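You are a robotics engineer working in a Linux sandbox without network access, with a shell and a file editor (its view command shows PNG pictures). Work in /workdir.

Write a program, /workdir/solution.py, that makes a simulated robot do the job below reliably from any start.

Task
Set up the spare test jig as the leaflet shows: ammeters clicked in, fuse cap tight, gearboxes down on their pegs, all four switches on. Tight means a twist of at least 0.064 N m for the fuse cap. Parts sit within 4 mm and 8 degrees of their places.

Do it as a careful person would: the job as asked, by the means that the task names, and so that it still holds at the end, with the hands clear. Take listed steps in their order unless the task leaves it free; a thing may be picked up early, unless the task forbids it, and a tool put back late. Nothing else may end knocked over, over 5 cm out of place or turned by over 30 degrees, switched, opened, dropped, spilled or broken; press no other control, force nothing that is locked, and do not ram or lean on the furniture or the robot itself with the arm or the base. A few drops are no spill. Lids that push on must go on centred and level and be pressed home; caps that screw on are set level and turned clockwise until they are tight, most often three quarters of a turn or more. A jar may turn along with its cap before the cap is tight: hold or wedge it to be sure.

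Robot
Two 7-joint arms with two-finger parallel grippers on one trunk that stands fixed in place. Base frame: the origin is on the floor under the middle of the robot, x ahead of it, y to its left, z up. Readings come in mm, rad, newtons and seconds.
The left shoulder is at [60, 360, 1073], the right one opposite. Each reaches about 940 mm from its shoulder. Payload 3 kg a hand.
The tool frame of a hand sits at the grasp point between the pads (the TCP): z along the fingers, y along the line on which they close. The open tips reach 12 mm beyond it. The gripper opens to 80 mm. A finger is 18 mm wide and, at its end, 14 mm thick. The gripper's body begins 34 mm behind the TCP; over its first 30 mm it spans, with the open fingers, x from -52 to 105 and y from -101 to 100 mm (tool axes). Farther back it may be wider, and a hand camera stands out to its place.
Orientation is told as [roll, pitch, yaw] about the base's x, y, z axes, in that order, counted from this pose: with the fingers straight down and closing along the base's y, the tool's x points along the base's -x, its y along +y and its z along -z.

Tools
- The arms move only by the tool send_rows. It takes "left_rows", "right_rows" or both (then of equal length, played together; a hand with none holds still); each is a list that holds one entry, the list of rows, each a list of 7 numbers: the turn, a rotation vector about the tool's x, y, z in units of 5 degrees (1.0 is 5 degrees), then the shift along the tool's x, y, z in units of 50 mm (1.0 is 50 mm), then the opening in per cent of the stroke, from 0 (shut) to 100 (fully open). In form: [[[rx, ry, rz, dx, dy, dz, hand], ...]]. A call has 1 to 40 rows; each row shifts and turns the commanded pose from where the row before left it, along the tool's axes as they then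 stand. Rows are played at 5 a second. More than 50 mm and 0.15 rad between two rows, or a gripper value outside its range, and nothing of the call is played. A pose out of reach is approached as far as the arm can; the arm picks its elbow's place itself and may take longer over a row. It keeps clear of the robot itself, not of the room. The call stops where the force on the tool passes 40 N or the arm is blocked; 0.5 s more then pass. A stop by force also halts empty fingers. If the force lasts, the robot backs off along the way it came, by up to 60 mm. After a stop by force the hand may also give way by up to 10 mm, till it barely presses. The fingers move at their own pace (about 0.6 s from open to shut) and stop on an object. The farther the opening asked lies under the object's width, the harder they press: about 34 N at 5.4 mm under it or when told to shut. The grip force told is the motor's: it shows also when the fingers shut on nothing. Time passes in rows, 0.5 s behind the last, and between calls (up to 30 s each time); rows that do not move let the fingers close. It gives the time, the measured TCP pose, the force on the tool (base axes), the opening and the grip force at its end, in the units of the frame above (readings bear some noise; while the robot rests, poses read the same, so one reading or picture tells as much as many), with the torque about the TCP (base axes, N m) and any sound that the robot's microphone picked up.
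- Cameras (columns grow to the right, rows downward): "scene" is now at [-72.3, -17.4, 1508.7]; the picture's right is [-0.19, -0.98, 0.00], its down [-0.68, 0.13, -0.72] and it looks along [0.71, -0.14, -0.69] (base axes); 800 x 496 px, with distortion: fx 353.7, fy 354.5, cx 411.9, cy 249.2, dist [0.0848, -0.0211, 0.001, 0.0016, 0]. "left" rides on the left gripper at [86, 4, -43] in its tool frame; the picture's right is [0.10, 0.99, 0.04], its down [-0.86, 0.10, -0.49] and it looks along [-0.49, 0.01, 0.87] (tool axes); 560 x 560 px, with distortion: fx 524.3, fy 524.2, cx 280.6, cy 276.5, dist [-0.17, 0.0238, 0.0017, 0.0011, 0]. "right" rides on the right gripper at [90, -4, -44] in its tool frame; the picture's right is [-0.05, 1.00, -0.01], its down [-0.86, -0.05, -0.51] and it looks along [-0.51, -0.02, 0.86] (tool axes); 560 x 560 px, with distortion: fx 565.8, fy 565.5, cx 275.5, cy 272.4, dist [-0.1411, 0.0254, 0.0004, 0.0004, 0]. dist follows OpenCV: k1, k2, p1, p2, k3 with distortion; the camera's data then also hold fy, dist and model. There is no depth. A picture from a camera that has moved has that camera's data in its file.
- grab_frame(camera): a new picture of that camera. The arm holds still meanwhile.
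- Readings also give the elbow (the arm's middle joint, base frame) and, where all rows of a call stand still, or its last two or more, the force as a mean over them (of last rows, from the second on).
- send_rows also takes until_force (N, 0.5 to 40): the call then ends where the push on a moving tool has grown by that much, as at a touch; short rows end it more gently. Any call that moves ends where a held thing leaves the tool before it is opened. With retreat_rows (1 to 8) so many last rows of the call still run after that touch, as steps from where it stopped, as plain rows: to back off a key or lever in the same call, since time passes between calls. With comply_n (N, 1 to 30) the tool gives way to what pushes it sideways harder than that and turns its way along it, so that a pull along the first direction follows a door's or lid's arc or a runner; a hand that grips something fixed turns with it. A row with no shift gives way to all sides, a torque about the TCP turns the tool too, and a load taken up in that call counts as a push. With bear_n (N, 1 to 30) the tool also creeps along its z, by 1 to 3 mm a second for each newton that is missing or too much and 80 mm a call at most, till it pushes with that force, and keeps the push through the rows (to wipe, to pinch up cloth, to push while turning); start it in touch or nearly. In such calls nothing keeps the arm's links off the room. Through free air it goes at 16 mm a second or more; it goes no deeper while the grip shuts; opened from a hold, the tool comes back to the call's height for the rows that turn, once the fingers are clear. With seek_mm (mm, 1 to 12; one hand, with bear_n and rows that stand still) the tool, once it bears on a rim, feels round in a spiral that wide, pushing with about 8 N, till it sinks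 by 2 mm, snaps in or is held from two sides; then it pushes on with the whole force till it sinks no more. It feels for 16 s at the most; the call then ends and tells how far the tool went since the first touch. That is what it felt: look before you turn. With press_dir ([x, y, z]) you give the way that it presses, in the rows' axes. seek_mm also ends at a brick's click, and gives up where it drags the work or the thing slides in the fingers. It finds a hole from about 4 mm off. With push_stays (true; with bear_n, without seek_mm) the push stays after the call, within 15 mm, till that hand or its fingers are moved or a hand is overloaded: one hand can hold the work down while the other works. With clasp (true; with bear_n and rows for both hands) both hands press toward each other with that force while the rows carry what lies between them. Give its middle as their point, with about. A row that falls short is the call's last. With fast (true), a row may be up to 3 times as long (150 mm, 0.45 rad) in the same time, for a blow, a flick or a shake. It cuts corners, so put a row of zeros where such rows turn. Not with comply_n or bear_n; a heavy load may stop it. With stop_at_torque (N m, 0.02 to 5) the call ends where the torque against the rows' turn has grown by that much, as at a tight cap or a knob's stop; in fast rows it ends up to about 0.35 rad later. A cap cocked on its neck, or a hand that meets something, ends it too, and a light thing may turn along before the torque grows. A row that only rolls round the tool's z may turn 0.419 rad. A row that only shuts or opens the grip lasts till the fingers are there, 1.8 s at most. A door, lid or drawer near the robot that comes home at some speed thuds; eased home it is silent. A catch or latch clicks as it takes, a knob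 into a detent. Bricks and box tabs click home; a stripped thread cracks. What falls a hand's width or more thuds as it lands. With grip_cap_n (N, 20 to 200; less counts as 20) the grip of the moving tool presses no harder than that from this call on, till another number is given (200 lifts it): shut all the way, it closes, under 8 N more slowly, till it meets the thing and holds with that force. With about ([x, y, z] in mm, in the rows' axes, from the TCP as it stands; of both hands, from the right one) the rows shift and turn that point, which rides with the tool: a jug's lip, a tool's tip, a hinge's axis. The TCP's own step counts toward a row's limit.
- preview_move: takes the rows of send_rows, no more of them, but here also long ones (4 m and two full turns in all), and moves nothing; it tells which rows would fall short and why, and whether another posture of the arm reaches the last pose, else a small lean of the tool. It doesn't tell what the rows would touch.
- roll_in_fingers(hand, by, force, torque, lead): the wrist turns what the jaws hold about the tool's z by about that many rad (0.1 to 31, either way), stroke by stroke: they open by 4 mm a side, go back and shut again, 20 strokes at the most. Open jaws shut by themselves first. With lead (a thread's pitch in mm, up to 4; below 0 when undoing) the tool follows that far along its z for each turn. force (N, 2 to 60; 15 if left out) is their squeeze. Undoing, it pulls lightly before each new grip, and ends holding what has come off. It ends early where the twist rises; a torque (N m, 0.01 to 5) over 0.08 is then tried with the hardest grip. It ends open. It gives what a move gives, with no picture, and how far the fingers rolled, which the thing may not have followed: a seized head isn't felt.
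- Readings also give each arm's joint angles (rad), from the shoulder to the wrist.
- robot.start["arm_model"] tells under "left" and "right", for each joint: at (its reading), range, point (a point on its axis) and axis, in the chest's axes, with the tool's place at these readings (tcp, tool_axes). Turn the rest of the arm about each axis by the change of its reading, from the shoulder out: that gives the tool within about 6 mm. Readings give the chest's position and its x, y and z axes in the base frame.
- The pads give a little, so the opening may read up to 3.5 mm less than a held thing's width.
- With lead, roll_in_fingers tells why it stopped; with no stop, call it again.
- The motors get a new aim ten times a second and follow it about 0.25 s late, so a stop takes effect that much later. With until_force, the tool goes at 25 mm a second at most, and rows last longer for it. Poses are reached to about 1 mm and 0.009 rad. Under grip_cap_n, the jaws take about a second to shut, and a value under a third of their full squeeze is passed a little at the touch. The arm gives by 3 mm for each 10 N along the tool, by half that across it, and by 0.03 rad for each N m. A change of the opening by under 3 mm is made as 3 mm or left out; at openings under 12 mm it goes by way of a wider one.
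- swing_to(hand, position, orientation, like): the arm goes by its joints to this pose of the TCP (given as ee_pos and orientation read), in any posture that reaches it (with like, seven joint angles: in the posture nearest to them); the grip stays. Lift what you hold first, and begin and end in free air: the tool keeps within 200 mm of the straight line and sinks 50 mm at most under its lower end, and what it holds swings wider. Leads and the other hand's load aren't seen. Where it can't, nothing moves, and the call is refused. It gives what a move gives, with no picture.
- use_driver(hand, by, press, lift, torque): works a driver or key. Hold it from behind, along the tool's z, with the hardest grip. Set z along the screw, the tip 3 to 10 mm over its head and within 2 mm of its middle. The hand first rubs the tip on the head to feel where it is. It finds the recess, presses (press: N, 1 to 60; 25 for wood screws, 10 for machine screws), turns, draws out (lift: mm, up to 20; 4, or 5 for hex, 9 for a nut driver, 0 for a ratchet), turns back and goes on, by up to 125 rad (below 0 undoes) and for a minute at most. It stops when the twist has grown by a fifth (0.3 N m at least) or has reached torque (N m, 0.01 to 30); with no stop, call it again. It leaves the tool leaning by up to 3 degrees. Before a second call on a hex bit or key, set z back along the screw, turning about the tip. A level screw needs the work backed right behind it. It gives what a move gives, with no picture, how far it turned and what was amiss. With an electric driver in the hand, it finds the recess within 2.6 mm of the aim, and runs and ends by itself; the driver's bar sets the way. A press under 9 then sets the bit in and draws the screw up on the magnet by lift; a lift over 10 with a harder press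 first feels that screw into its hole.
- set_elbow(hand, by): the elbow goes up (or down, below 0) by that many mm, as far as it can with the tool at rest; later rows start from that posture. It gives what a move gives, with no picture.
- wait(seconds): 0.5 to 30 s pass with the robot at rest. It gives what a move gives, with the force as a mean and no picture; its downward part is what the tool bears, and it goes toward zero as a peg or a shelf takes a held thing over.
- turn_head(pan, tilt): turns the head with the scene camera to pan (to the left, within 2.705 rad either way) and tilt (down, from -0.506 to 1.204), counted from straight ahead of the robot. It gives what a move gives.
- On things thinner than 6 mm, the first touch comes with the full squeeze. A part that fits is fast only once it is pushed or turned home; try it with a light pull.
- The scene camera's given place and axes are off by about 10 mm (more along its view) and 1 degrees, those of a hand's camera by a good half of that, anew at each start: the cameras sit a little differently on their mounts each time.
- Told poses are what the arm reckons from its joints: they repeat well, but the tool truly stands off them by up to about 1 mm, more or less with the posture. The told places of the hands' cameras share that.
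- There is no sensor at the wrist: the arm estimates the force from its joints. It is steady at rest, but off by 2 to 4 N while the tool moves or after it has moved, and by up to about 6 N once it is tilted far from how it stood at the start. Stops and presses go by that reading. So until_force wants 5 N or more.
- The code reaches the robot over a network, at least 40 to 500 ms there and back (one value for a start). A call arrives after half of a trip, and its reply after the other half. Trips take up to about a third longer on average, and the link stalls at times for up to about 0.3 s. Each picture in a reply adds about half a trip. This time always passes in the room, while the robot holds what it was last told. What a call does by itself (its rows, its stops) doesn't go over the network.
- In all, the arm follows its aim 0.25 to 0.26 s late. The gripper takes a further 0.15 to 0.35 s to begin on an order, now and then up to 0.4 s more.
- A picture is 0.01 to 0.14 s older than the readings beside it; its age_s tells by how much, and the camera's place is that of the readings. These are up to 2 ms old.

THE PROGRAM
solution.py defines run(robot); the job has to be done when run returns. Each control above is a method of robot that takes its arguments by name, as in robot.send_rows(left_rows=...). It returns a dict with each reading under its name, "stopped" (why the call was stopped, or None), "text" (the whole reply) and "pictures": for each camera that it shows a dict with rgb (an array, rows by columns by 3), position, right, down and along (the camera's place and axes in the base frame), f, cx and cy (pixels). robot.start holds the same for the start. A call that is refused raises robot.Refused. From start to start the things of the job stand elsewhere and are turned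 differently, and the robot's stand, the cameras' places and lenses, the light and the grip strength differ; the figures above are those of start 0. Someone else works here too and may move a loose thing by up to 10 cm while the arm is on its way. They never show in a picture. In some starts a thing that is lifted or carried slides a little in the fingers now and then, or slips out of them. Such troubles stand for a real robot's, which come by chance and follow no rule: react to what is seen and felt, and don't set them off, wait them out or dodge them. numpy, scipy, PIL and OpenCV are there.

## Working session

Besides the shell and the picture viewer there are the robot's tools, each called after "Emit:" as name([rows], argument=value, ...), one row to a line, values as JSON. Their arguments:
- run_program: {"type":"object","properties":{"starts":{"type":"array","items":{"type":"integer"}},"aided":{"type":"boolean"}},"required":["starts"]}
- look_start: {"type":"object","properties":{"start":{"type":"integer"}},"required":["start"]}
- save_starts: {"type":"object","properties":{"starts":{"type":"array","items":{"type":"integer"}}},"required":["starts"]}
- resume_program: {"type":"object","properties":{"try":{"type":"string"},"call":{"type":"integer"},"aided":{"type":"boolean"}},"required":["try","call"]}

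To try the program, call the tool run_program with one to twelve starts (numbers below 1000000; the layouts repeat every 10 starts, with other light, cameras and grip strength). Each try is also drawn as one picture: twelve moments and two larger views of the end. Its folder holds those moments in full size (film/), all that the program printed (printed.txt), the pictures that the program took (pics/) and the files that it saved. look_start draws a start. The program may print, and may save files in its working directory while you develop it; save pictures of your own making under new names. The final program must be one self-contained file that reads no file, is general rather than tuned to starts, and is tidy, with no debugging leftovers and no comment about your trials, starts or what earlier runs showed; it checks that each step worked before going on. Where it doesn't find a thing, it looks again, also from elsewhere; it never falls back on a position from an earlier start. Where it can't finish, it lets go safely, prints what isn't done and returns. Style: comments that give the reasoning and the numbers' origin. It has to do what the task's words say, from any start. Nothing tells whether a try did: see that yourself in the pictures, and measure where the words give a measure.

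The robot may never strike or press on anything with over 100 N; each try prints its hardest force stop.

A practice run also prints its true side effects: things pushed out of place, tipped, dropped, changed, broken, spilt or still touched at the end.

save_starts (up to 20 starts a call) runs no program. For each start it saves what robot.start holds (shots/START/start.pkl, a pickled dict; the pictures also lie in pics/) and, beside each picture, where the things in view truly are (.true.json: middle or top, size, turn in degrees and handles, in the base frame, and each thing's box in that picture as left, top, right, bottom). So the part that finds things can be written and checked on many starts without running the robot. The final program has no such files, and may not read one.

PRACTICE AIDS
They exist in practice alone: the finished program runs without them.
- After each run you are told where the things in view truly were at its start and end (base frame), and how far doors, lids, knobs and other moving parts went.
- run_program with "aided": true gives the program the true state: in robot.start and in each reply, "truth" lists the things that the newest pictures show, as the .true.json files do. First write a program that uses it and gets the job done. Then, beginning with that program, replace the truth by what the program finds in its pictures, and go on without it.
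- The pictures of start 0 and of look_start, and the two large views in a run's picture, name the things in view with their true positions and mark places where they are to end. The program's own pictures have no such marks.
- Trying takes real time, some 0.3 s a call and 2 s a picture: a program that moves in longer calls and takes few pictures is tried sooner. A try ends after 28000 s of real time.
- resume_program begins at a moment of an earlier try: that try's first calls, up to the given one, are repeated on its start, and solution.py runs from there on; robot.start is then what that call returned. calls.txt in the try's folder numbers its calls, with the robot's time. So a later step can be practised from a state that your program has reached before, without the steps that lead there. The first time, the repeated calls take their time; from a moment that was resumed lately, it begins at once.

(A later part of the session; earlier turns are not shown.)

```bash
cd /workdir; cat src/70_moving.py
```

```text
# ---------------------------------------------------------------------------
# Getting a part from where it lies into a hand that can seat it.
# ---------------------------------------------------------------------------

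# On the scale of Hand.effort, where 2 or 3 is easy.
HANDOVER_COST, SHOVE_COST, PUT_DOWN_COST = 4.0, 14.0, 22.0


def come_and_go(tools):
    """For each working pose: itself, the pose drawn back along the fingers, and the pose lifted."""
    return np.stack([tools, tools @ shift(-STAND_OFF * EZ), shift(STAND_OFF * EZ) @ tools], -3)


def can_pass(giving, taking):
    """For each pair of grasps: whether both hands have room on the part, also with open fingers."""
    fits = angle_between(giving.poses[:, None, :3, 2], taking.poses[:, :3, 2]) > 75
    i, j = np.nonzero(fits)
    between = inverse(giving.poses[i]) @ taking.poses[j]
    room = finger_boxes(taking.openings[j]).at(between).gap(finger_boxes(giving.openings[i]), 4) > 3
    body = HAND_BODY + CAMERA_CASE.at(USUAL_MOUNT).grown(8)
    room[room] = (finger_boxes(taking.openings[j[room]]) + body).at(between[room]).gap(
        finger_boxes(giving.openings[i[room]]) + body, 5) > 4
    fits[i, j] = room
    return fits


class Prospects:
    """What it still costs to seat a part of one kind, for each hand and grasp, by way of handovers."""

    def __init__(self, cell, kind):
        self.cell, self.kind = cell, kind
        grasps = kind.grasps
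        direct = {hand: self.seating(hand, grasps).min((0, 1)) + grasps.costs for hand in cell.hands}
        # Grasps worth passing to: the best that seat the part, and a spread of others in between.
        best = {hand: np.argsort(direct[hand])[:60] for hand in cell.hands}
        self.takes = {hand: grasps[best[hand]] for hand in cell.hands}
        self.values = {hand: direct[hand][best[hand]] for hand in cell.hands}
        spread = np.argsort(grasps.costs + kind.rng.uniform(0, 3, len(grasps)))[:150]
        via = {hand: self.passing(hand, grasps[spread]).min(1) + grasps.costs[spread] for hand in cell.hands}
        self.takes = {hand: grasps[np.r_[best[hand], spread]] for hand in cell.hands}
        self.values = {hand: np.r_[self.values[hand], via[hand]] for hand in cell.hands}

    def seating(self, hand, grasps):
        """The effort of seating with these grasps, by open seat, spin and grasp."""
        kind, obstacles = self.kind, self.cell.obstacles()
        spun, seats = grasps.spun(kind.spins), kind.seats(self.cell.jig)
        costs = [hand.effort(come_and_go(seats[seat] @ spun.poses), spun.openings, obstacles)[0]
                 for seat in self.cell.open_seats(kind)]
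        return np.reshape(costs, (-1, len(kind.spins), len(grasps))) + kind.awkwardness(grasps)

    def passing(self, hand, grasps):
        """The cost from each of these grasps on, if the other hand takes over with each of its own."""
        fits = can_pass(grasps, self.takes[hand.other]) & self.kind.passable
        return np.where(fits, HANDOVER_COST + self.values[hand.other], np.inf)

    def onward(self, hand, grasps):
        return np.minimum(np.minimum(self.seating(hand, grasps).min((0, 1)), self.passing(hand, grasps).min(1)),
                          PUT_DOWN_COST)

    def anew(self, poses):
        """The cost of picking the part up again from each of these poses and seating it."""
        costs, obstacles = np.full(len(poses), PUT_DOWN_COST + 8), self.cell.obstacles()
        for hand in self.cell.hands:
            takes, values = self.takes[hand].spun(self.kind.spins), np.tile(self.values[hand], len(self.kind.spins))
            i, j = np.nonzero((poses[:, 2, :3] @ takes.poses[:, :3, 2].T < -0.5) & np.isfinite(values)
                              & (abs(poses[:, 2, :3] @ takes.poses[:, :3, 1].T) < 0.1))
            efforts = hand.effort(come_and_go(poses[i] @ takes.poses[j]), takes.openings[j], obstacles)[0]
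            np.minimum.at(costs, i, efforts + values[j])
        return costs


def last_look(hand, part):
    """Make sure from close by that the part is still there: it may be moved while the arm is on its way."""
    kind, view = part.kind, hand.snap()
    T, matches = fit_pose(kind.shape, part.T, [view], (3, 2, 1), hand.cell.hiders(part), trust(part.T, 0.35, 0.4))
    share, worth = agreement(matches, 0.9)
    note("  last look", share, worth, kind.difference(T, part.T))  #DEV
    show("last", [view], [(kind.shape, T)])  #DEV
    if worth > 10 and (share < 0.4 or kind.difference(T, part.T) > 3.5):
        raise Setback(f"the {kind.name} isn't where it was")
    part.T = T


def see_load(hand, views):
    """Measure how the part sits in the fingers; it may have turned as they shut, or slid since.

    Gives whether the pictures bear the measure out.
    """
    hand.check_load()
    part, kind, tool = hand.load, hand.load.kind, hand.tool
    expected, hiders = tool @ hand.load_pose, hand.cell.hiders()

    def refined(T):
        T, matches = fit_pose(kind.shape, T, views, (5, 3, 2, 1.2), hiders, trust(T, 1, 2))
        return T, agreement(matches, 1.0)[0]

    T, share = refined(expected)
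    note("  load", len(views), share, kind.difference(T, expected))  #DEV
    if share < 0.65 or kind.difference(T, expected) > 3:
        slides = kind.rng.normal(size=(2500, 6)) * [7, 1, 7, 0.15, 0.4, 0.15] * kind.rng.uniform(0.2, 1.5, (2500, 1))
        fingers = finger_boxes(hand.width).at(tool)

        def doubt(poses):
            return kind.difference(poses, expected) / 400 + np.maximum(abs(kind.boxes.at(poses).gap(fingers)) - 3, 0) / 50

        searched = narrow_in(kind, nudged(tool, slides) @ hand.load_pose, views, hiders, doubt)[0]
        T, share = max((T, share), refined(searched), key=lambda fit: fit[1] - doubt(fit[0][None])[0])
        note("    searched", share, kind.difference(T, expected))  #DEV
    show("load", views, [(kind.shape, T)])  #DEV
    if share > 0.45:
        hand.load_pose = inverse(tool) @ T
    part.T = tool @ hand.load_pose
    return share > 0.45


def side_view(hand, part, unlike=()):
    """A list with this hand's picture of a part that the other hand works on; empty if it gets none."""
    away = part.middle - hand.arm.shoulder
    view = hand.look_at(part.middle, 160 + 1.6 * part.kind.size,
                        np.degrees(np.arctan2(away[1], away[0])) - 20 * hand.arm.side, 25, unlike, part)
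    return [view] if view else []


class Pick:
    """The best way to pick a part up: hand, grasp, posture and cost; the cost is inf if there is none."""

    def __init__(self, cell, part, prospects=None, makeshift=False, also=Boxes()):
        self.part, self.cost, self.effort = part, np.inf, np.inf
        kind, obstacles = part.kind, cell.obstacles(part) + also
        near = obstacles.near(part.middle, 220)

        def promising(tools):
            ok = np.max([hand.arm.slack(tools) for hand in cell.hands], 0) > 3
            ok[ok] = (HAND_BODY + CAMERA_CASE.at(USUAL_MOUNT) + finger_boxes(5)).at(tools[ok]).gap(near, 2) > 1
            return ok

        if kind.boxes.at(shift(np.outer((12, 25), EZ)) @ part.T).gap(cell.things(part)).min() < -7:
            return  # something lies on it
        grasps = kind.makeshifts(part.T, promising) if makeshift else kind.grasps.spun(kind.spins)
        for hand in cell.hands:
            costs, postures = hand.effort(come_and_go(part.T @ grasps.entries), grasps.openings, obstacles)
            costs += grasps.costs + part.grudge(part.T @ grasps.entries)
            best = np.argsort(costs)[:120]
            best = best[np.isfinite(costs[best])]
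            if len(best):
                totals = costs[best] + (0.7 * prospects.onward(hand, grasps[best]) if prospects else 0)
                if totals.min() < self.cost:
                    k = best[totals.argmin()]
                    self.cost, self.effort, self.hand = totals.min(), costs[k], hand
                    self.grasp, self.posture = grasps[k], postures[k]

    def carry_out(self):
        hand, part, grasp = self.hand, self.part, self.grasp
        note("PICK", part.kind.name, jig_xy(hand.cell, part), hand.name, self.cost, self.effort, grasp.entries[:3, 1:].T, grasp.widths, grasp.openings)  #DEV
        part.failed_tools.append(part.T @ grasp.entries)
        hand.grip(grasp.openings)
        hand.travel(part.T @ grasp.entries @ shift(-STAND_OFF * EZ), self.posture)
        last_look(hand, part)
        hand.reach_in(part.T @ grasp.entries)
        hand.take(part, grasp)
        hand.lift_clear()
        see_load(hand, [hand.snap()])
        part.failed_tools.pop()


def unease(cell, kind, poses):
    """How badly a part would lie at these poses: close to other things, far off, or near the bench's edges."""
    middles = apply(poses, kind.centre)
    x, y, _ = apply(inverse(cell.jig.T), middles).T
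    far = np.min([norm((middles - hand.arm.shoulder)[:, :2], axis=1) for hand in cell.hands], 0)
    return np.maximum(far - 680, 0) / 25 + np.maximum(60 - y, 0) / 15 + np.maximum(abs(x) - 480, 0) / 10


class Shove:
    """The best way to slide a part into the open with shut fingers: pushed from behind or drawn by its top."""

    def __init__(self, cell, part):
        self.part, self.effort = part, np.inf
        kind, rng, count = part.kind, part.kind.rng, 12000
        around = cell.hiders(part) + cell.tray
        ways, lengths = apply(turn(EZ, np.arange(0, 360, 3)), EX), np.arange(0, 241, 10.0)
        ways = ways[abs(ways @ part.T[:3, 2]) > 0.9] if len(kind.spins) > 1 else ways  # or it would roll away
        poses = (shift(ways[:, None] * lengths[:, None]) @ part.T).reshape(-1, 4, 4)
        gaps = kind.boxes.at(poses).gap(around, 60).reshape(-1, len(lengths))
        costs = unease(cell, kind, poses).reshape(gaps.shape) - 1.5 * np.sqrt(np.maximum(gaps, 0)) + lengths / 60
        gains = np.where(np.minimum.accumulate(gaps, 1) > np.minimum(gaps[:, :1], 2) - 3, costs[:, :1] - costs, 0)
        if gains.max(initial=0) < 1:
            return
        i, j = np.unravel_index(rng.choice(np.flatnonzero(gains > 0.5 * gains.max()), count), gains.shape)
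        points, normals = apply(part.T, kind.skin[0]), kind.skin[1] @ part.T[:3, :3].T
        from_middle = (points - part.middle) * [1, 1, 0] / kind.size
        on_top = (normals[:, 2] > 0.7) & (points[:, 2] > points[:, 2].max() - 3) & (norm(from_middle, axis=1) < 0.6)
        behind = (ways @ normals.T < -0.8) & (abs(np.cross(EZ, ways) @ from_middle.T) < 0.35) & kind.passable
        k = np.array([rng.choice(np.flatnonzero(row)) if row.any() else -1 for row in (on_top | behind)[i]])
        i, j, k = i[k >= 0], j[k >= 0], k[k >= 0]
        facing = np.where(on_top[k, None], EZ, normals[k])
        leans = rng.uniform(0, 55, len(k))
        tools = (turn(apply(turn(EZ, rng.uniform(0, 360, len(k))), EX), leans)
                 @ turn(EZ, rng.uniform(0, 360, len(k))) @ pose(TOOL_DOWN))
        # The shut tips are a block; the middle of its leading face, edge or corner goes to the spot.
        toward, tips = -(facing[:, None] @ tools[:, :3, :3])[:, 0], np.array([9, 14, 11.5])
        leading = np.clip(toward / 0.3, -1, 1) * tips
        back = ((abs(toward) * tips - toward * leading).sum(1) + 3)[:, None] * facing
        tools = shift(points[k] + back) @ tools @ shift(-leading)
        moves = ways[i] * lengths[j, None]
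        paths = np.concatenate([come_and_go(tools), shift(moves[:, None] * [[0.33], [0.66], [1]]) @ tools[:, None]], 1)
        for hand in cell.hands:
            efforts, postures = hand.effort(paths, 0, cell.obstacles(part))
            efforts += (SHOVE_COST + gains.max() - gains[i, j] + leans / 20 + part.grudge(tools) + 3 * ~on_top[k]
                        + 4 * abs((np.cross(EZ, ways[i]) * from_middle[k]).sum(1)))
            efforts[(finger_boxes(0) + hand.body).at(paths[:, :2]).gap(kind.boxes.at(part.T)).min(1) < 1] = np.inf
            if efforts.min(initial=np.inf) < self.effort:
                n = efforts.argmin()
                self.effort, self.hand, self.posture = efforts[n], hand, postures[n]
                self.tool, self.move, self.by_top = inverse(part.T) @ tools[n], moves[n], on_top[k[n]]

    def carry_out(self):
        hand, part = self.hand, self.part
        note("SHOVE", part.kind.name, jig_xy(hand.cell, part), hand.name, self.effort, self.move, self.by_top, (part.T @ self.tool)[:3, 2])  #DEV
        part.failed_tools.append(part.T @ self.tool)
        hand.grip(0)
        hand.travel(part.T @ self.tool @ shift(-STAND_OFF * EZ), self.posture)
        last_look(hand, part)
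        hand.reach_in(part.T @ self.tool)
        start = hand.tool
        if self.by_top:  # the rubber tips hold better on the part than the part does on the bench
            hand.glide(shift(-12 * EZ) @ start, step=2, until_force=6)
            hand.glide(hand.tool, hand.tool, shift(self.move) @ hand.tool, step=6.5, bear_n=6, press_dir=hand.downward)
        else:
            hand.glide(shift(self.move) @ start, step=6.5, until_force=10)
        part.T = shift((hand.tool - start)[:3, 3] * [1, 1, 0]) @ part.T
        hand.lift_clear()


def best_way(cell, part, prospects=None):
    """A neat pick if there is an easy one; else the least awkward of that, a makeshift pick and a shove."""
    way = Pick(cell, part, prospects)
    if way.effort > 9:
        way = min(way, Pick(cell, part, prospects, makeshift=True), key=lambda pick: pick.cost)
    if way.effort > SHOVE_COST + 4:
        way = min(way, Shove(cell, part), key=lambda way: way.effort)
    return way


def fetch(cell, parts, prospects=None):
    """Pick up the easiest of these parts, or slide it to where it can be picked up."""
    efforts = [Pick(cell, part).effort + 3 * part.tries for part in parts]
    if min(efforts) > 9:
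        efforts = [min(best_way(cell, part).effort, 60) + 3 * part.tries for part in parts]
    part = parts[np.argmin(efforts)]
    part.tries += 1
    cell.inspect(part)
    if part in cell.parts:
        way = best_way(cell, part, prospects)
        if not np.isfinite(way.effort):
            raise Setback(f"no way to get at the {part.kind.name}")
        way.carry_out()


def meeting_pose(giver, take):
    """A pose for the part, low over the bench, at which both arms are at ease: (pose, postures) or None."""
    cell, taker, kind = giver.cell, giver.other, giver.load.kind
    count = 6000
    places = apply(cell.jig.T, kind.rng.uniform([-450, 70, 150], [450, 190, 330], (count, 3)))
    poses = pose(Rotation.random(count, random_state=kind.rng).as_matrix(), places) @ shift(-kind.centre)
    gives, takes = poses @ inverse(giver.load_pose), poses @ take.poses
    keep = np.nonzero((giver.arm.slack(gives) > 25) & (taker.arm.slack(takes) > 25))[0]
    obstacles = cell.obstacles().grown(15)
    cost, q_give = giver.effort(come_and_go(gives[keep]), giver.width, obstacles)
    more, q_take = taker.effort(come_and_go(takes[keep]), take.openings, obstacles)
    cost += more + (places[keep, 2] - cell.jig.bench) / 100 + 0.1 * ((q_give - giver.joints) ** 2).sum(1)
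    cost[kind.boxes.at(poses[keep]).gap(obstacles) < 15] = np.inf
    for k in np.argsort(cost)[:40]:
        hands = [hand.body.at(T[keep[k]]) for hand, T in ((giver, gives), (taker, takes))]
        links = [giver.arm.link_boxes(q_give[k]), taker.arm.link_boxes(q_take[k])]
        if np.isfinite(cost[k]) and min(links[0].gap(hands[1] + links[1]), links[1].gap(hands[0])) > 30:
            note("  meeting", apply(inverse(cell.jig.T), places[keep[k]]), cost[k])  #DEV
            return poses[keep[k]], q_give[k], q_take[k]
    return None


def hand_over(giver, take, meeting):
    taker, part = giver.other, giver.load
    T, q_give, q_take = meeting
    note("HANDOVER to", taker.name, take.poses[:3, 1:].T, take.widths)  #DEV
    giver.travel(T @ inverse(giver.load_pose), q_give)
    taker.grip(take.openings)
    taker.travel(T @ take.poses @ shift(-(STAND_OFF + 35) * EZ), q_take)
    if not see_load(giver, [giver.snap(), taker.snap()]):
        raise Setback(f"it isn't clear how the {part.kind.name} sits in the fingers")
    tool = part.T @ take.poses
    giving = (finger_boxes(giver.width + 8) + giver.body).at(giver.tool)
    if apart(part.T, T)[1] > 15 or taker.boxes().at(tool).gap(giving) < 0.5:
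        raise Setback(f"the {part.kind.name} has slid too far for this handover")
    taker.reach_in(tool)
    taker.take(part, take, tolerance=3.5)
    giver.let_go()
    see_load(taker, [taker.snap(), giver.snap()])


def put_down(hand, prospects=None):
    """Lay the load on a free spot of the bench, so that it is easy to take anew."""
    cell, part, kind, count = hand.cell, hand.load, hand.load.kind, 5000
    rng, obstacles = kind.rng, cell.obstacles()
    stands = rng.choice(kind.stands, count) @ rng.choice(kind.spins, count)
    # If no proper stand suits this grasp, it is set down askew and left to settle.
    tilts = rng.normal(size=(count, 3)) * rng.choice([0, 0, 0, 0.2, 0.6], (count, 1))
    poses = pose(rotation(tilts)) @ turn(EZ, rng.uniform(0, 360, count)) @ stands @ shift(-kind.centre)
    poses[:, :3, 3] += apply(cell.jig.T, rng.uniform([-530, 20, 0], [530, 330, 0], (count, 3)))
    poses[:, 2, 3] += cell.jig.bench - kind.lowest(poses)
    gaps = kind.boxes.at(poses).gap(cell.hiders() + cell.tray + cell.seat_boxes(cell.ammeter).grown(60), 60)
    costs, postures = hand.effort(come_and_go(poses @ inverse(hand.load_pose)), hand.width + 10, obstacles)
    costs += unease(cell, kind, poses) + 40 * norm(tilts, axis=1) + np.where(gaps > 8, (60 - gaps) / 10, np.inf)
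    best = np.argsort(costs)[:80]
    if prospects:
        costs[best] += prospects.anew(poses[best])
    k = best[costs[best].argmin()]
    if not np.isfinite(costs[k]):
        raise Setback(f"no place to put the {kind.name} down")
    note("PUT DOWN", apply(inverse(cell.jig.T), poses[k, :3, 3]), poses[k, 2, :3], costs[k], gaps[k])  #DEV
    hand.travel(shift(STAND_OFF * EZ) @ poses[k] @ inverse(hand.load_pose), postures[k])
    see_load(hand, [hand.snap()])
    tool = poses[k] @ inverse(hand.load_pose)
    if hand.boxes().at(shift(6 * EZ) @ tool).gap(obstacles) < 0:
        raise Setback(f"the {kind.name} has slid in the fingers")
    hand.glide(shift(30 * EZ) @ tool, shift(-8 * EZ) @ tool, step=4, step_angle=0.06, until_force=6)
    part.T, part.handlings, part.failed_tools = hand.tool @ hand.load_pose, 0, []
    hand.let_go()
```

```bash
cd /workdir; cat src/40_models.py src/47_kinds.py
```

```text
# ---------------------------------------------------------------------------
# The things of the job. Their measures were taken from calibrated pictures. All are in
# hundredths of the distance between two bays (about 1 mm); that scale is measured anew.
# Jig axes: x along the bays to the right, y from the switches to the back, z up from the bench.
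# Each part's axes are those it has when it is in its place.
# ---------------------------------------------------------------------------

BAYS = (-150, -50, 50, 150)
DECK, PLATE_TOP, SOCKET_TOP, NECK_TOP = 44.9, 52.8, 62.4, 69.2
SOCKET_Y, PIN_X, PEGS_Y = 204.4, 9.5, (101.9, 134.9)
NECK = (231.8, 11.0)
SWITCH_PIVOT = np.array([-12.0, 0, 53])  # from the middle of its bay
HOLDER_GROOVES = (-84.5, 15.5)


def jig_solids():
    solids = [("beige", block(-200.3, 200.3, -29.1, 232, 0, DECK - 0.2, 2)),
              ("white", block(-195.1, 195.1, -20.5, 230.3, DECK - 0.2, DECK)),
              ("slate", block(200, 261.9, -20.9, 43.4, 0, DECK, 2)),
              ("black", round_bar(2, NECK, (DECK, 9.45), (NECK_TOP, 9.45)))]
    for x in BAYS:
        solids += [("slate", block(x - 34.6, x + 34.1, 27.4, 150.7, DECK, PLATE_TOP, 1)),
                   ("slate", block(x + 4.2, x + 29.8, 29.3, 42.4, PLATE_TOP, 128.1, 1.5)),
                   ("black", block(x - 29.8, x + 29.8, 192.6, 216.3, DECK, SOCKET_TOP))]
        solids += [("white", round_bar(2, (x, y), (PLATE_TOP, 6.1), (101.3, 6.1), (105.4, 3.5))) for y in PEGS_Y]
        solids += [("brass", round_bar(2, (x + dx, SOCKET_Y), (SOCKET_TOP, 4.2), (SOCKET_TOP + 0.2, 4.2)))
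                   for dx in (-PIN_X, PIN_X)]
    return solids


def jig_spans():
    """The case, its lugs, the fuse block and neck; per bay plate, post, wires, socket, switch, pegs."""
    spans = [(-200.3, 200.3, -29, 232, 0, DECK), (-220, 220, 90, 114, 0, 5), (200, 262, -21, 43.4, 0, DECK),
             (NECK[0] - 9, NECK[0] + 9, NECK[1] - 9, NECK[1] + 9, DECK, NECK_TOP)]
    for x in BAYS:
        spans += [(x - 34.6, x + 34.1, 27, 151, DECK, PLATE_TOP), (x + 4, x + 30, 29, 42.5, PLATE_TOP, 128),
                  (x + 14, x + 21, 42, 82, 117, 119), (x - 30, x + 30, 192.6, 216.3, DECK, SOCKET_TOP),
                  (x - 18, x - 6, -9, 9, DECK, 76)]
        spans += [(x - 6, x + 6, y - 6, y + 6, PLATE_TOP, 105) for y in PEGS_Y]
    return spans


def ammeter_solids():
    """Case, bezel, dial and pins; the origin lies between the pins' roots."""
    return [("black", block(-29.7, 29.7, -2.5, 13.4, 0.3, 54.5, 1.9)),
            ("bezel", block(-32, 32, -14.6, -1.5, 0, 58.2, 1.4)),
            ("white", block(-30.2, 30.2, -14.7, -14.6, 22.2, 56.3))] + [
        ("brass", round_bar(2, (x, 0), (0.3, 2), (-12.2, 2), (-13.7, 1.1), sides=8)) for x in (-PIN_X, PIN_X)]


def cap_solids():
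    """Knob, threaded stem and fuse; the origin is the middle of the knob's underside."""
    return [("black", round_bar(2, (0, 0), (0, 10.35), (14.7, 10.35))),
            ("black", round_bar(2, (0, 0), (-7.9, 5.4), (0, 5.4))),
            ("steel", round_bar(2, (0, 0), (-22.3, 2.4), (-7.9, 2.4), sides=8))]


def gearbox_solids():
    """Foot, housing, two top blocks, wheel cover, motor cover, motor, gears, crank and screw lugs."""
    housing = [(-8.4, 4.8), (-24.6, 10.7), (-45.3, 15.5), (-53.2, 32.2), (-54.4, 45.3), (-43.5, 58.2),
               (-29.5, 71.6), (-9.9, 74.3), (40.3, 62), (54.2, 57.4), (50.1, 35.7)]
    lugs = [(-50, 35.7), (-43.5, 60.1), (-21.3, 70), (-2.5, 72.1), (45.6, 63.7), (49.5, 39.6), (-35.5, 13.1),
            (-16.6, 7.7)]
    return [("yellow", block(-13.1, 13.1, -8.3, 46.6, 0, 35)), ("yellow", slab(-9.7, 9.7, *housing)),
            ("yellow", block(-13.2, 13.2, 8.3, 23, 66, 78)), ("yellow", block(-8.6, 8.6, 37.5, 44.8, 62, 70.5)),
            ("yellow", round_bar(0, (-23.5, 39.1), (0, 24.7), (-12.7, 24.7), (-15.9, 18.2))),
            ("yellow", block(8, 22.6, -27.9, -18.1, 48.1, 64.5)),
            ("steel", round_bar(1, (17.3, 58.7), (-18.1, 5.4), (-8, 5.4), sides=10)),
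            ("orange", round_bar(0, (18.5, 55.6), (-13.2, 15), (-9.7, 15))),
            ("orange", round_bar(0, (36, 48.7), (9.7, 12.7), (13.1, 12.7))),
            ("pink", round_bar(0, (3.5, 60.1), (16.4, 8.5), (19.4, 8.5), sides=10)),
            ("pink", block(9.7, 16, -6.5, 11.5, 66.1, 69.7))] + [
        ("yellow", round_bar(0, lug, (-13.1, 4.3), (13.1, 4.3), sides=8)) for lug in lugs]


def holder_spans():
    """The wooden meter holder: board, the tube for the cap, and two pairs of rails."""
    return [(-85, 85, -125, 125, 0, 6), (-43, -21, 84, 106, 6, 30)] + [
        (-81, 81, groove + side - 5, groove + side + 5, 6, 21) for groove in HOLDER_GROOVES for side in (-9, 9)]


# ---------------------------------------------------------------------------
# The three kinds of part: how each lies, is held and is seated.
# ---------------------------------------------------------------------------

class Grasps:
    """Tool poses in a part's axes, with the part's width there and a cost for a poor hold.

    `entries` are the poses at which the fingers shut; a part that lies askew between them then
    turns flat to the pads, which gives `poses`.
    """

    def __init__(self, poses, widths, costs, openings=None, entries=None):
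        self.poses, self.widths, self.costs = poses, widths, costs
        self.openings = np.minimum(widths + 10, STROKE) if openings is None else openings
        self.entries = poses if entries is None else entries

    def __len__(self):
        return len(self.poses)

    def __getitem__(self, index):
        return Grasps(*(field[index] for field in (self.poses, self.widths, self.costs, self.openings, self.entries)))

    def spun(self, spins):
        grasps = self[np.tile(np.arange(len(self)), len(spins))]
        grasps.poses = grasps.entries = np.repeat(spins, len(self), 0) @ grasps.poses
        return grasps


class Kind:
    """What the subclasses give, in model measures:

    spans: boxes round the part.  level: the height at which it shows best from above.
    rests: its usual ways to lie.  stands: the ways to put it down.
    twin_turns: turns under which it looks much the same.
    holds: rows of closing axis, width, grasp point and cost; each is taken from all round that axis.
    skews: how far askew (degrees about the tool's x and z) a makeshift grasp may be.
    least_cover: the least area of it that each pad must meet.  push_line: x and y of its pins' middle.
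    hover: how high over its seat it clears the jig.
    sure_enough: the rating from which a fit is believed; chance fits to shadows stay under it.
    """

    spins = np.eye(4)[None]  # turns that leave the part as it is
    passable = True  # big enough for two hands at once

    def __init__(self, scale):
        self.scale, self.rng = scale, np.random.default_rng(0)
        self.shape = Shape(self.solids(), scale, 2.5)
        self.boxes = Boxes.spanning(self.spans, scale)
        corners = np.concatenate([corners for _, corners in self.shape.solids])
        self.hull = corners[ConvexHull(corners).vertices]
        self.centre = (corners.min(0) + corners.max(0)) / 2
        self.size = np.ptp(corners, axis=0).max() / 2
        self.marks = np.stack(grid(*zip(corners.min(0), corners.max(0))), 1)
        self.twins = [turn(axis, degrees, np.multiply(about, scale)) for axis, degrees, about in self.twin_turns]
        self.sketches = Sketches(self.shape, self.centre, 0.2 * self.size + 1)
        self.patch = self.size ** 2 / 130  # the area that each point of the skin stands for
        self.skin = Shape([("black", block(*span)) for span in self.spans], scale, 50).skin(self.patch)
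        self.grasps = self.all_grasps()

    def all_grasps(self):
        angles, rolls = grid(np.arange(0, 360, 10), (0, 180))
        poses = [shift(np.multiply(point, self.scale)) @ turn(axis, angles) @ frame(np.roll(axis, 1), np.roll(axis, 2))
                 @ turn(EZ, rolls) for axis, _, point, _ in self.holds]
        widths, costs = (np.repeat([hold[k] for hold in self.holds], len(angles)) for k in (1, 3))
        grasps = Grasps(np.concatenate(poses), widths * self.scale, costs)
        camera = CAMERA_CASE.at(USUAL_MOUNT).grown(4)
        room = (HAND_BODY + camera).at(grasps.poses).gap(self.boxes) - 2
        for back in (0, 15, 30):
            room = np.minimum(room, finger_boxes(grasps.openings).at(grasps.poses @ shift(-back * EZ)).gap(self.boxes))
        return grasps[room > 1]

    def makeshifts(self, T, promising):
        """Grasps for a part at T that lies in a tight or far place: askew, with the tips only, barely open.

        promising(tool poses) weeds out the hopeless ones early.
        """
        count = 60000
        neat = self.grasps.spun(self.spins)
        neat = neat[self.rng.choice(np.nonzero((T @ neat.poses)[:, 2, 2] < -0.3)[0], count)]
        poses = neat.poses @ shift(self.rng.uniform([-5, 0, -13], [5, 0, 2], (count, 3)))
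        skews = self.rng.uniform(-1, 1, (count, 2)) * self.rng.choice([0.3, 1, 1], (count, 2))
        entries = poses @ pose(rotation(np.insert(np.radians(self.skews) * skews, 1, 0, 1)))
        costs = neat.costs + 1 + 5 * (skews ** 2).sum(1)
        order = np.argsort(costs + self.rng.uniform(0, 8, count))
        order = order[promising(T @ entries[order])][:6000]
        points, normals, _ = self.skin
        grasps = Grasps(poses, neat.widths, costs, None, entries)[order]
        covered = np.zeros(len(grasps))
        for some in np.array_split(np.arange(len(grasps)), 8):
            x, y, z = np.moveaxis(apply(inverse(grasps.poses[some]), points), -1, 0)
            facing = grasps.poses[some, :3, 1] @ normals.T
            gripped = (abs(x) < 8) & (z > -8) & (z < 10) & (abs(y * facing - grasps.widths[some, None] / 2) < 1.6)
            x, y, z = np.moveaxis(apply(inverse(grasps.entries[some]), points), -1, 0)
            gripped &= (abs(x) < 8) & (z > -8) & (z < 10)
            covered[some] = self.patch * np.minimum(*[(gripped & (side * facing > 0.9)).sum(1) for side in (1, -1)])
            # The shanks stand back from the pads, so they leave the part more room.
            passed = np.where((abs(x) < 10.5) & (z < 12.5), np.interp(z, (-16, -15, -9, -8), (6, 2, 2, 0)), 200)
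            high, low = (y - passed).max(1), (y + passed).min(1)
            grasps.entries[some] = grasps.entries[some] @ shift(np.outer(high + low, EY / 2))
            grasps.openings[some] = high - low
        clearance = np.minimum(self.rng.uniform(4, 10, len(grasps)), STROKE - grasps.openings)
        grasps.openings += clearance
        grasps.costs += 8 * self.least_cover / (covered + 1) + 8 / np.maximum(clearance, 1)
        grasps = grasps[(covered > self.least_cover) & (clearance > 3.5)]
        return grasps[(HAND_BODY.at(grasps.entries).gap(self.boxes) > 3)
                      & (finger_boxes(grasps.widths).at(grasps.poses).gap(self.boxes) > -2)]

    def awkwardness(self, grasps):
        """A push into the seat twists the part in the fingers the more, the farther they are off its line."""
        return norm(grasps.poses[:, :2, 3] - np.multiply(self.push_line, self.scale), axis=1) / 6

    def lowest(self, T):
        return (T[..., 2, :3] @ self.hull.T).min(-1) + T[..., 2, 3]

    def difference(self, A, B):
        """How far (mm) the part's corners lie apart between two poses, on average."""
        return norm(apply(A, self.marks) - apply(B, self.marks), axis=-1).mean(-1)


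class Ammeter(Kind):
    name, solids, level, sure_enough = "ammeter", staticmethod(ammeter_solids), 26, 0.57
    spans = [(-32, 32, -14.6, 13.4, 0, 58.2), (-11.5, 11.5, -2, 2, -13.7, 0)]
    rests, stands = turn(EX, [90, 90, 90, -90, -90, 0]), turn(EX, [90, -90])
    twin_turns = [(EY, degrees, (0, 0, 28)) for degrees in (90, 180, 270)]
    holds = ([(EX, 64, (0, y, z), abs(y) / 12) for y in (-14, -6, -0.5, 5, 12) for z in (11, 22, 34, 46)]
             + [(EY, 28, (x, -0.6, z), 0.3 + abs(x) / 30) for x in (-20, 0, 20) for z in (11, 28, 44, 52)]
             + [(EZ, 58.2, (x, y, 29.1), 1) for x in (-23, 23) for y in (-6, 5)]
             + [(EZ, 58.2, (x, y, 29.1), 2) for x in (-20, 0, 20) for y in (-15.5, 15.5)])
    skews, least_cover, push_line, hover = (22, 20), 35, (0, 0), 18

    @staticmethod
    def seats(jig):
        return [jig.at(x, SOCKET_Y, SOCKET_TOP + 0.7) for x in BAYS]

    @staticmethod
    def evidence(view):
        """Black from behind; from the front colourless and full of print."""
        bright = view.look[..., 0]
        busy = cv2.blur(np.minimum(abs(bright - cv2.blur(bright, (7, 7))), 0.05), (21, 21))
        return np.maximum(darkness(view.look), np.minimum(ramp(busy, 0.008, 0.024), -yellowness(view.look)))


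class Cap(Kind):
    name, solids, level, sure_enough = "fuse cap", staticmethod(cap_solids), 14, 0.62
    spans = [(-10.3, 10.3, -2, 2, 0, 14.7), (-2, 2, -10.3, 10.3, 0, 14.7), (-8, 8, -8, 8, 0, 14.6),
             (-5, 5, -5, 5, -7.9, 0), (-2.4, 2.4, -2.4, 2.4, -22.3, -7.9)]
    rests, stands = turn(EX, [90, 90, 70, 180]), turn(EX, [90])
    twin_turns = [(axis, degrees, (0, 0, 7)) for axis in (EX, EY) for degrees in (90, -90)] + [(EX, 180, (0, 0, 7))]
    holds = ([(EX, 20.7, (0, y, z), cost + (z != 9)) for y, cost in ((0, 0), (4.5, 0.5), (7, 1.5)) for z in (2, 9, 15)]
             + [(EZ, 37, (0, y, -3.8), 2) for y in (0, 4)])
    spins = turn(EZ, np.arange(0, 360, 10))
    skews, least_cover, push_line, hover, passable = (25, 30), 17, (0, 0), 26, False

    def __init__(self, scale):
        super().__init__(scale)
        self.marks *= EZ  # it is round: only its axis counts

    @staticmethod
    def seats(jig):
        return [jig.at(*NECK, NECK_TOP + 3)]

    @staticmethod
    def evidence(view):
        return darkness(view.look)


class Gearbox(Kind):
    name, solids, level, sure_enough = "gearbox", staticmethod(gearbox_solids), 45, 0.5
    spans = [(-13.1, 13.1, -8.3, 47, 0, 35), (-14, 14, -8.3, 54.2, 35, 66), (-13.6, 13.6, -26, 44, 66, 76),
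             (-17.4, 12, -26, -8.3, 2, 66), (-17.4, 12, -38, -26, 7.2, 71.6), (-17.4, 12, -54.4, -38, 15, 63),
             (12, 22.6, -27.9, -8, 48, 64.5), (14, 19.4, -6.5, 12, 51.5, 69.7)]
    rests, stands = turn(EY, [0, 0, 0, 0, 90, -90]), turn(EY, [0, 0, -90])
    twin_turns = [(EZ, 180, (0, 0, 0))]
    holds = ([(EX, 28, (0, y, z), cost) for y, z, cost in ((27, 54, 0), (27, 61, 0.3), (38, 48, 0.7), (40, 58, 1))]
             + [(EX, 26.2, (0, y, z), 0.5) for y, z in ((34, 24), (32, 13), (8, 13))]
             + [(EX, 29.4, (-2.7, y, z), 3) for y, z in ((-42, 50), (-41, 38), (-34, 28))]
             + [(EZ, 64.4, (x, -37, 39.4), 4) for x in (-8, 8)])
    skews, least_cover, push_line, hover = (38, 40), 60, (0, 16), 40

    @staticmethod
    def seats(jig):
        return [jig.at(x, PEGS_Y[0] + 0.6, 70.2) for x in BAYS]

    @staticmethod
    def evidence(view):
        return yellowness(view.look)


class Part:
    def __init__(self, kind, T):
        self.kind, self.T = kind, T
        self.seat = None  # the number of its seat, once it is in
        self.failed_tools = []  # tool poses at which picking it up didn't work
        self.tries = 0  # how often it has been fetched
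        self.handlings = 0  # handovers and tries at a seat since it last lay on the bench

    def grudge(self, tools):
        """A cost for tool poses like those that failed, so that the next try differs."""
        return sum(10 * np.maximum(1 - distance / 30 - angle / 60, 0)
                   for distance, angle in (apart(tools, failed) for failed in self.failed_tools))

    @property
    def middle(self):
        return apply(self.T, self.kind.centre)
```

```bash
cd /workdir; cat dev/devlib.py dev/e8.py dev/lg.sh dev/t_plan.py dev/data.py dev/truth.py dev/par.sh
```

```text
# ---- dev only ----
import pickle, time, os, traceback
np.set_printoptions(precision=2, suppress=True, linewidth=200)
DEV = dict(calls=0, t=0.0, shown=0, t0=time.time())
def note(*a):
    def f(x):
        if isinstance(x, (float, np.floating)): return '%.3f' % x if abs(x) < 2 else '%.1f' % x
        return ' '.join(str(np.array(x) if isinstance(x, list) else x).split())
    line = '%d %.0fs ' % (DEV['calls'], DEV['t']) + (a[0] if isinstance(a[0], str) else f(a[0])) + ' ' + ' '.join(f(x) for x in a[1:])
    if DEV.get('live'): open('log.txt', 'a').write(line + '\n')
    else: print(line)
def show(tag, views, items):
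    if not DEV.get('live') or not views: return
    ims = []
    for v in views[:4]:
        im = v.rgb.copy()
        for shape, T in items:
            idx, _, _ = shape.outline(apply(inverse(T), v.eye)); P = apply(T, shape.points[idx])
            for p in v.project(P[v.sees(P)]): cv2.circle(im, tuple(np.round(p * 16).astype(int)), 16, (255, 0, 255), -1, cv2.LINE_AA, 4)
        im = cv2.resize(im[::-1, ::-1] if im.shape[0] == im.shape[1] else im, (592, 592)); cv2.putText(im, '%d %s' % (DEV['calls'], tag), (5, 585), 0, 0.7, (255, 0, 0), 2); ims.append(im)
    cv2.imwrite('v%04d_%s.jpg' % (DEV['calls'], tag), np.hstack(ims)[:, :, ::-1])
class Spy:
    def __init__(self, robot):
        self.r, self.start, self.Refused = robot, robot.start, robot.Refused; DEV['live'] = True
    def __getattr__(self, name):
        fn = getattr(self.r, name)
        def call(**k):
            try: out = fn(**k)
            except self.r.Refused as e:
                note('REFUSED', name, str(e)[:300]); raise
            DEV['calls'] += 1; DEV['t'] = out.get('time_s', DEV['t']); DEV['last'] = out
            extra = [l for l in out.get('text', '').split('\n') if l and not l.startswith(('left_', 'right_', 'time_s', 'chest', 'head pan', 'left joints', 'right joints'))]
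            if name != 'grab_frame' and (out.get('stopped') or extra): note('    >', name, [x for x in k if 'rows' not in x], (out.get('stopped') or '')[:110], ' | '.join(l for l in extra if not l.startswith('stopped'))[:300])
            return out
        return call
def checkpoint(cell, tag=''):
    r, rd = cell.robot, cell.readings; cell.robot = None; cell.readings = {k: v for k, v in rd.items() if k != 'pictures'}
    def enc(o): return o
    st = dict(readings=cell.readings, start={k: v for k, v in r.start.items()} if not DEV.get('saved') else None, jig=(cell.jig.T, cell.jig.scale),
              flat=[None if b is None else (b.poses, b.halves) for b in (cell.leaflet, cell.holder, cell.tray)],
              parts=[(cell.kinds.index(p.kind), p.T, p.seat) for p in cell.parts],
              hands=[(h.camera.correction, h.camera.bench_rgb, h.told_mounts, h.opening, cell.parts.index(h.load) if h.load else None, h.load_pose) for h in cell.hands])
    if not DEV.get('saved'): pickle.dump(st.pop('start'), open('start.pkl', 'wb'))
    DEV['saved'] = True
    pickle.dump(st, open('cp%d.pkl' % DEV['calls'], 'wb')); cell.robot, cell.readings = r, rd; note('CHECKPOINT', tag)
def restore(robot, folder, call, live=True):
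    st = pickle.load(open(f'/workdir/runs/{folder}/cp{call}.pkl', 'rb')); now = robot.start if live else st['readings']
    robot.start = pickle.load(open(f'/workdir/runs/{folder}/start.pkl', 'rb')); cell = Cell(robot); DEV['calls'] = call
    cell.readings = now if 'left_ee_pos' in now else st['readings']; cell.jig = Jig(*st['jig']); cell.surveys = 1
    cell.leaflet, cell.holder, cell.tray = [None if b is None else Boxes(*b) for b in st['flat']]
    cell.kinds = cell.gearbox, cell.ammeter, cell.cap = [k(cell.jig.scale) for k in (Gearbox, Ammeter, Cap)]
    for k, T, seat in st['parts']: cell.parts.append(Part(cell.kinds[k], T)); cell.parts[-1].seat = seat
    for h, (co, rgb, tm, op, ld, lp) in zip(cell.hands, st['hands']):
        h.camera.correction, h.camera.bench_rgb, h.told_mounts, h.opening, h.load, h.load_pose = co, rgb, tm, op, None if ld is None else cell.parts[ld], lp
    return cell
def jig_xy(cell, part): return apply(inverse(cell.jig.T), part.middle).round()
def run(robot):
    cell = restore(Spy(robot), '009_start0', 45)
    install(cell, cell.ammeter); install(cell, cell.cap); checkpoint(cell, 'cap'); install(cell, cell.gearbox); checkpoint(cell, 'gear')
#!/bin/bash
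# short log
grep -E "^[0-9]+ [0-9]+s +(PICK|SHOVE|HANDOVER|PUT|SEAT|SETBACK|SEARCH|REFUSED|TIGHT|SWITCH|FINAL)|heard|stopped.*(40 N|blocked)" /workdir/runs/$1/log.txt | cut -c1-${2:-130}
from data import *
import sys,warnings; warnings.simplefilter('ignore')
class R: pass
def scene(L):
    r=R(); r.start=raw(L)['start']; cell=Cell(r); cell.jig,views=calibrated(L); cell.leaflet,cell.holder,cell.tray=pickle.load(open(f'flat{L}.pkl','rb')); cell.surveys=1
    for h,i in zip(cell.hands,(1,12)): h.camera=views[i].camera
    cell.kinds=cell.gearbox,cell.ammeter,cell.cap=[K(cell.jig.scale) for K in (Gearbox,Ammeter,Cap)]
    cell.parts=[Part(cell.kinds[k],T) for k,T,_ in pickle.load(open(f'parts{L}.pkl','rb'))]
    return cell
def descr(w):
    if not np.isfinite(w.effort): return 'NONE'
    if isinstance(w,Shove): return 'shove %s %.1f %s top=%s lean %d'%(w.hand.name,w.effort,(w.move@w.hand.cell.jig.T[:3,:3]).round(),w.by_top,angle_between((w.part.T@w.tool)[:3,2],-EZ))
    g=w.grasp; return 'pick %s %.1f (%.1f) lean %d w%d o%d skew %d'%(w.hand.name,w.effort,g.costs,angle_between((w.part.T@g.entries)[:3,2],-EZ),g.widths,g.openings,apart(g.poses,g.entries)[1])
if __name__=='__main__':
  for L in map(int,sys.argv[1:]):
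    cell=scene(L); print('L',L)
    for kind in (cell.ammeter,cell.cap,cell.gearbox):
        while cell.loose(kind):
            t=time.time(); w=min([Pick(cell,p) for p in cell.loose(kind)],key=lambda w:w.effort)
            if w.effort>9:
                w=min([best_way(cell,p) for p in cell.loose(kind)],key=lambda w:w.effort); print('  ',kind.name,jig_xy(cell,w.part),descr(w),round(time.time()-t,1))
            cell.parts.remove(w.part)
from tools import *
from sol import *
from truth import truth
import time
def raw(L):
    return pickle.load(open(f'/workdir/runs/{"007" if L==0 else "008"}_start{L}/data.pkl','rb'))
def load(L):
    d=raw(L); cams=[Camera() for _ in range(3)]
    views=[View(r['pic'],cams[r['cam']],Boxes(*r['hiders'])) for r in d['recs']]
    return d,cams,views
def calibrated(L):
    d=raw(L); c=pickle.load(open(f'/workdir/dev/cal{L}.pkl','rb')); cams=[Camera() for _ in range(3)]
    for cam,(co,rgb) in zip(cams,c['cams']): cam.correction,cam.bench_rgb=co,rgb
    views=[View(r['pic'],cams[r['cam']],Boxes(*r['hiders'])) for r in d['recs']]
    for v,b in zip(views,c['rgb']): v.balance(b)
    return Jig(c['T'],c['scale']),views
def draw(v,items,k=1,crop=None,flip=True,cols=None):
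    im=cv2.resize(v.rgb,None,fx=k,fy=k,interpolation=cv2.INTER_CUBIC); im=(255*(im/255.)**0.8).astype(np.uint8)
    for n,(shape,T) in enumerate(items):
        idx,_,_=shape.outline(apply(inverse(T),v.eye))
        for p in v.project(apply(T,shape.points[idx])):
            if abs(p).max()<2000: cv2.circle(im,tuple(np.round(((p+.5)*k-.5)*16).astype(int)),12,cols[n] if cols else (255,0,255),-1,cv2.LINE_AA,4)
    if crop is not None:
        c=((v.project(crop[0])+.5)*k).astype(int); r=crop[1]
        im=cv2.getRectSubPix(im,(2*r,2*r),(float(c[0]),float(c[1])))
    return im[::-1,::-1].copy() if flip and v.size[0]==v.size[1] else im
from tools import *
from sol import *
def truth(layout):
    out={}; sw={}
    for s in (layout%10,layout%10+10):
        for t in json.load(open(f'/workdir/shots/{s}/pics/000_scene.true.json'))['things']:
            if 'switch' in t['name']: sw[('first','second','third','fourth').index(t['name'].split()[2])]=np.array(t['pivot'])
            elif not any(norm(np.subtract(t['centre'],o['centre']))<5 for o in out.get(t['name'],[])): out.setdefault(t['name'],[]).append(t)
    if len(sw)<2:
        for f in glob.glob(f'/workdir/shots/*{layout%10}/pics/*.true.json'):
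            for t in json.load(open(f))['things']:
                if 'switch' in t['name']: sw[('first','second','third','fourth').index(t['name'].split()[2])]=np.array(t['pivot'])
    k=np.array(list(sw)); d,c=np.polyfit(k-1.5,np.array(list(sw.values())),1); s=norm(d)/100; X=unit(d*[1,1,0])
    out['scale']=s; out['jig']=frame(EZ,X,c+X*12*s-EZ*53*s); return out
#!/bin/bash
cd /workdir/dev; export OMP_NUM_THREADS=1 OPENBLAS_NUM_THREADS=1
python $1 0 1 2 3 4 > /tmp/a.txt 2>&1 & python $1 5 6 7 8 9 > /tmp/b.txt 2>&1; wait; cat /tmp/a.txt /tmp/b.txt
```

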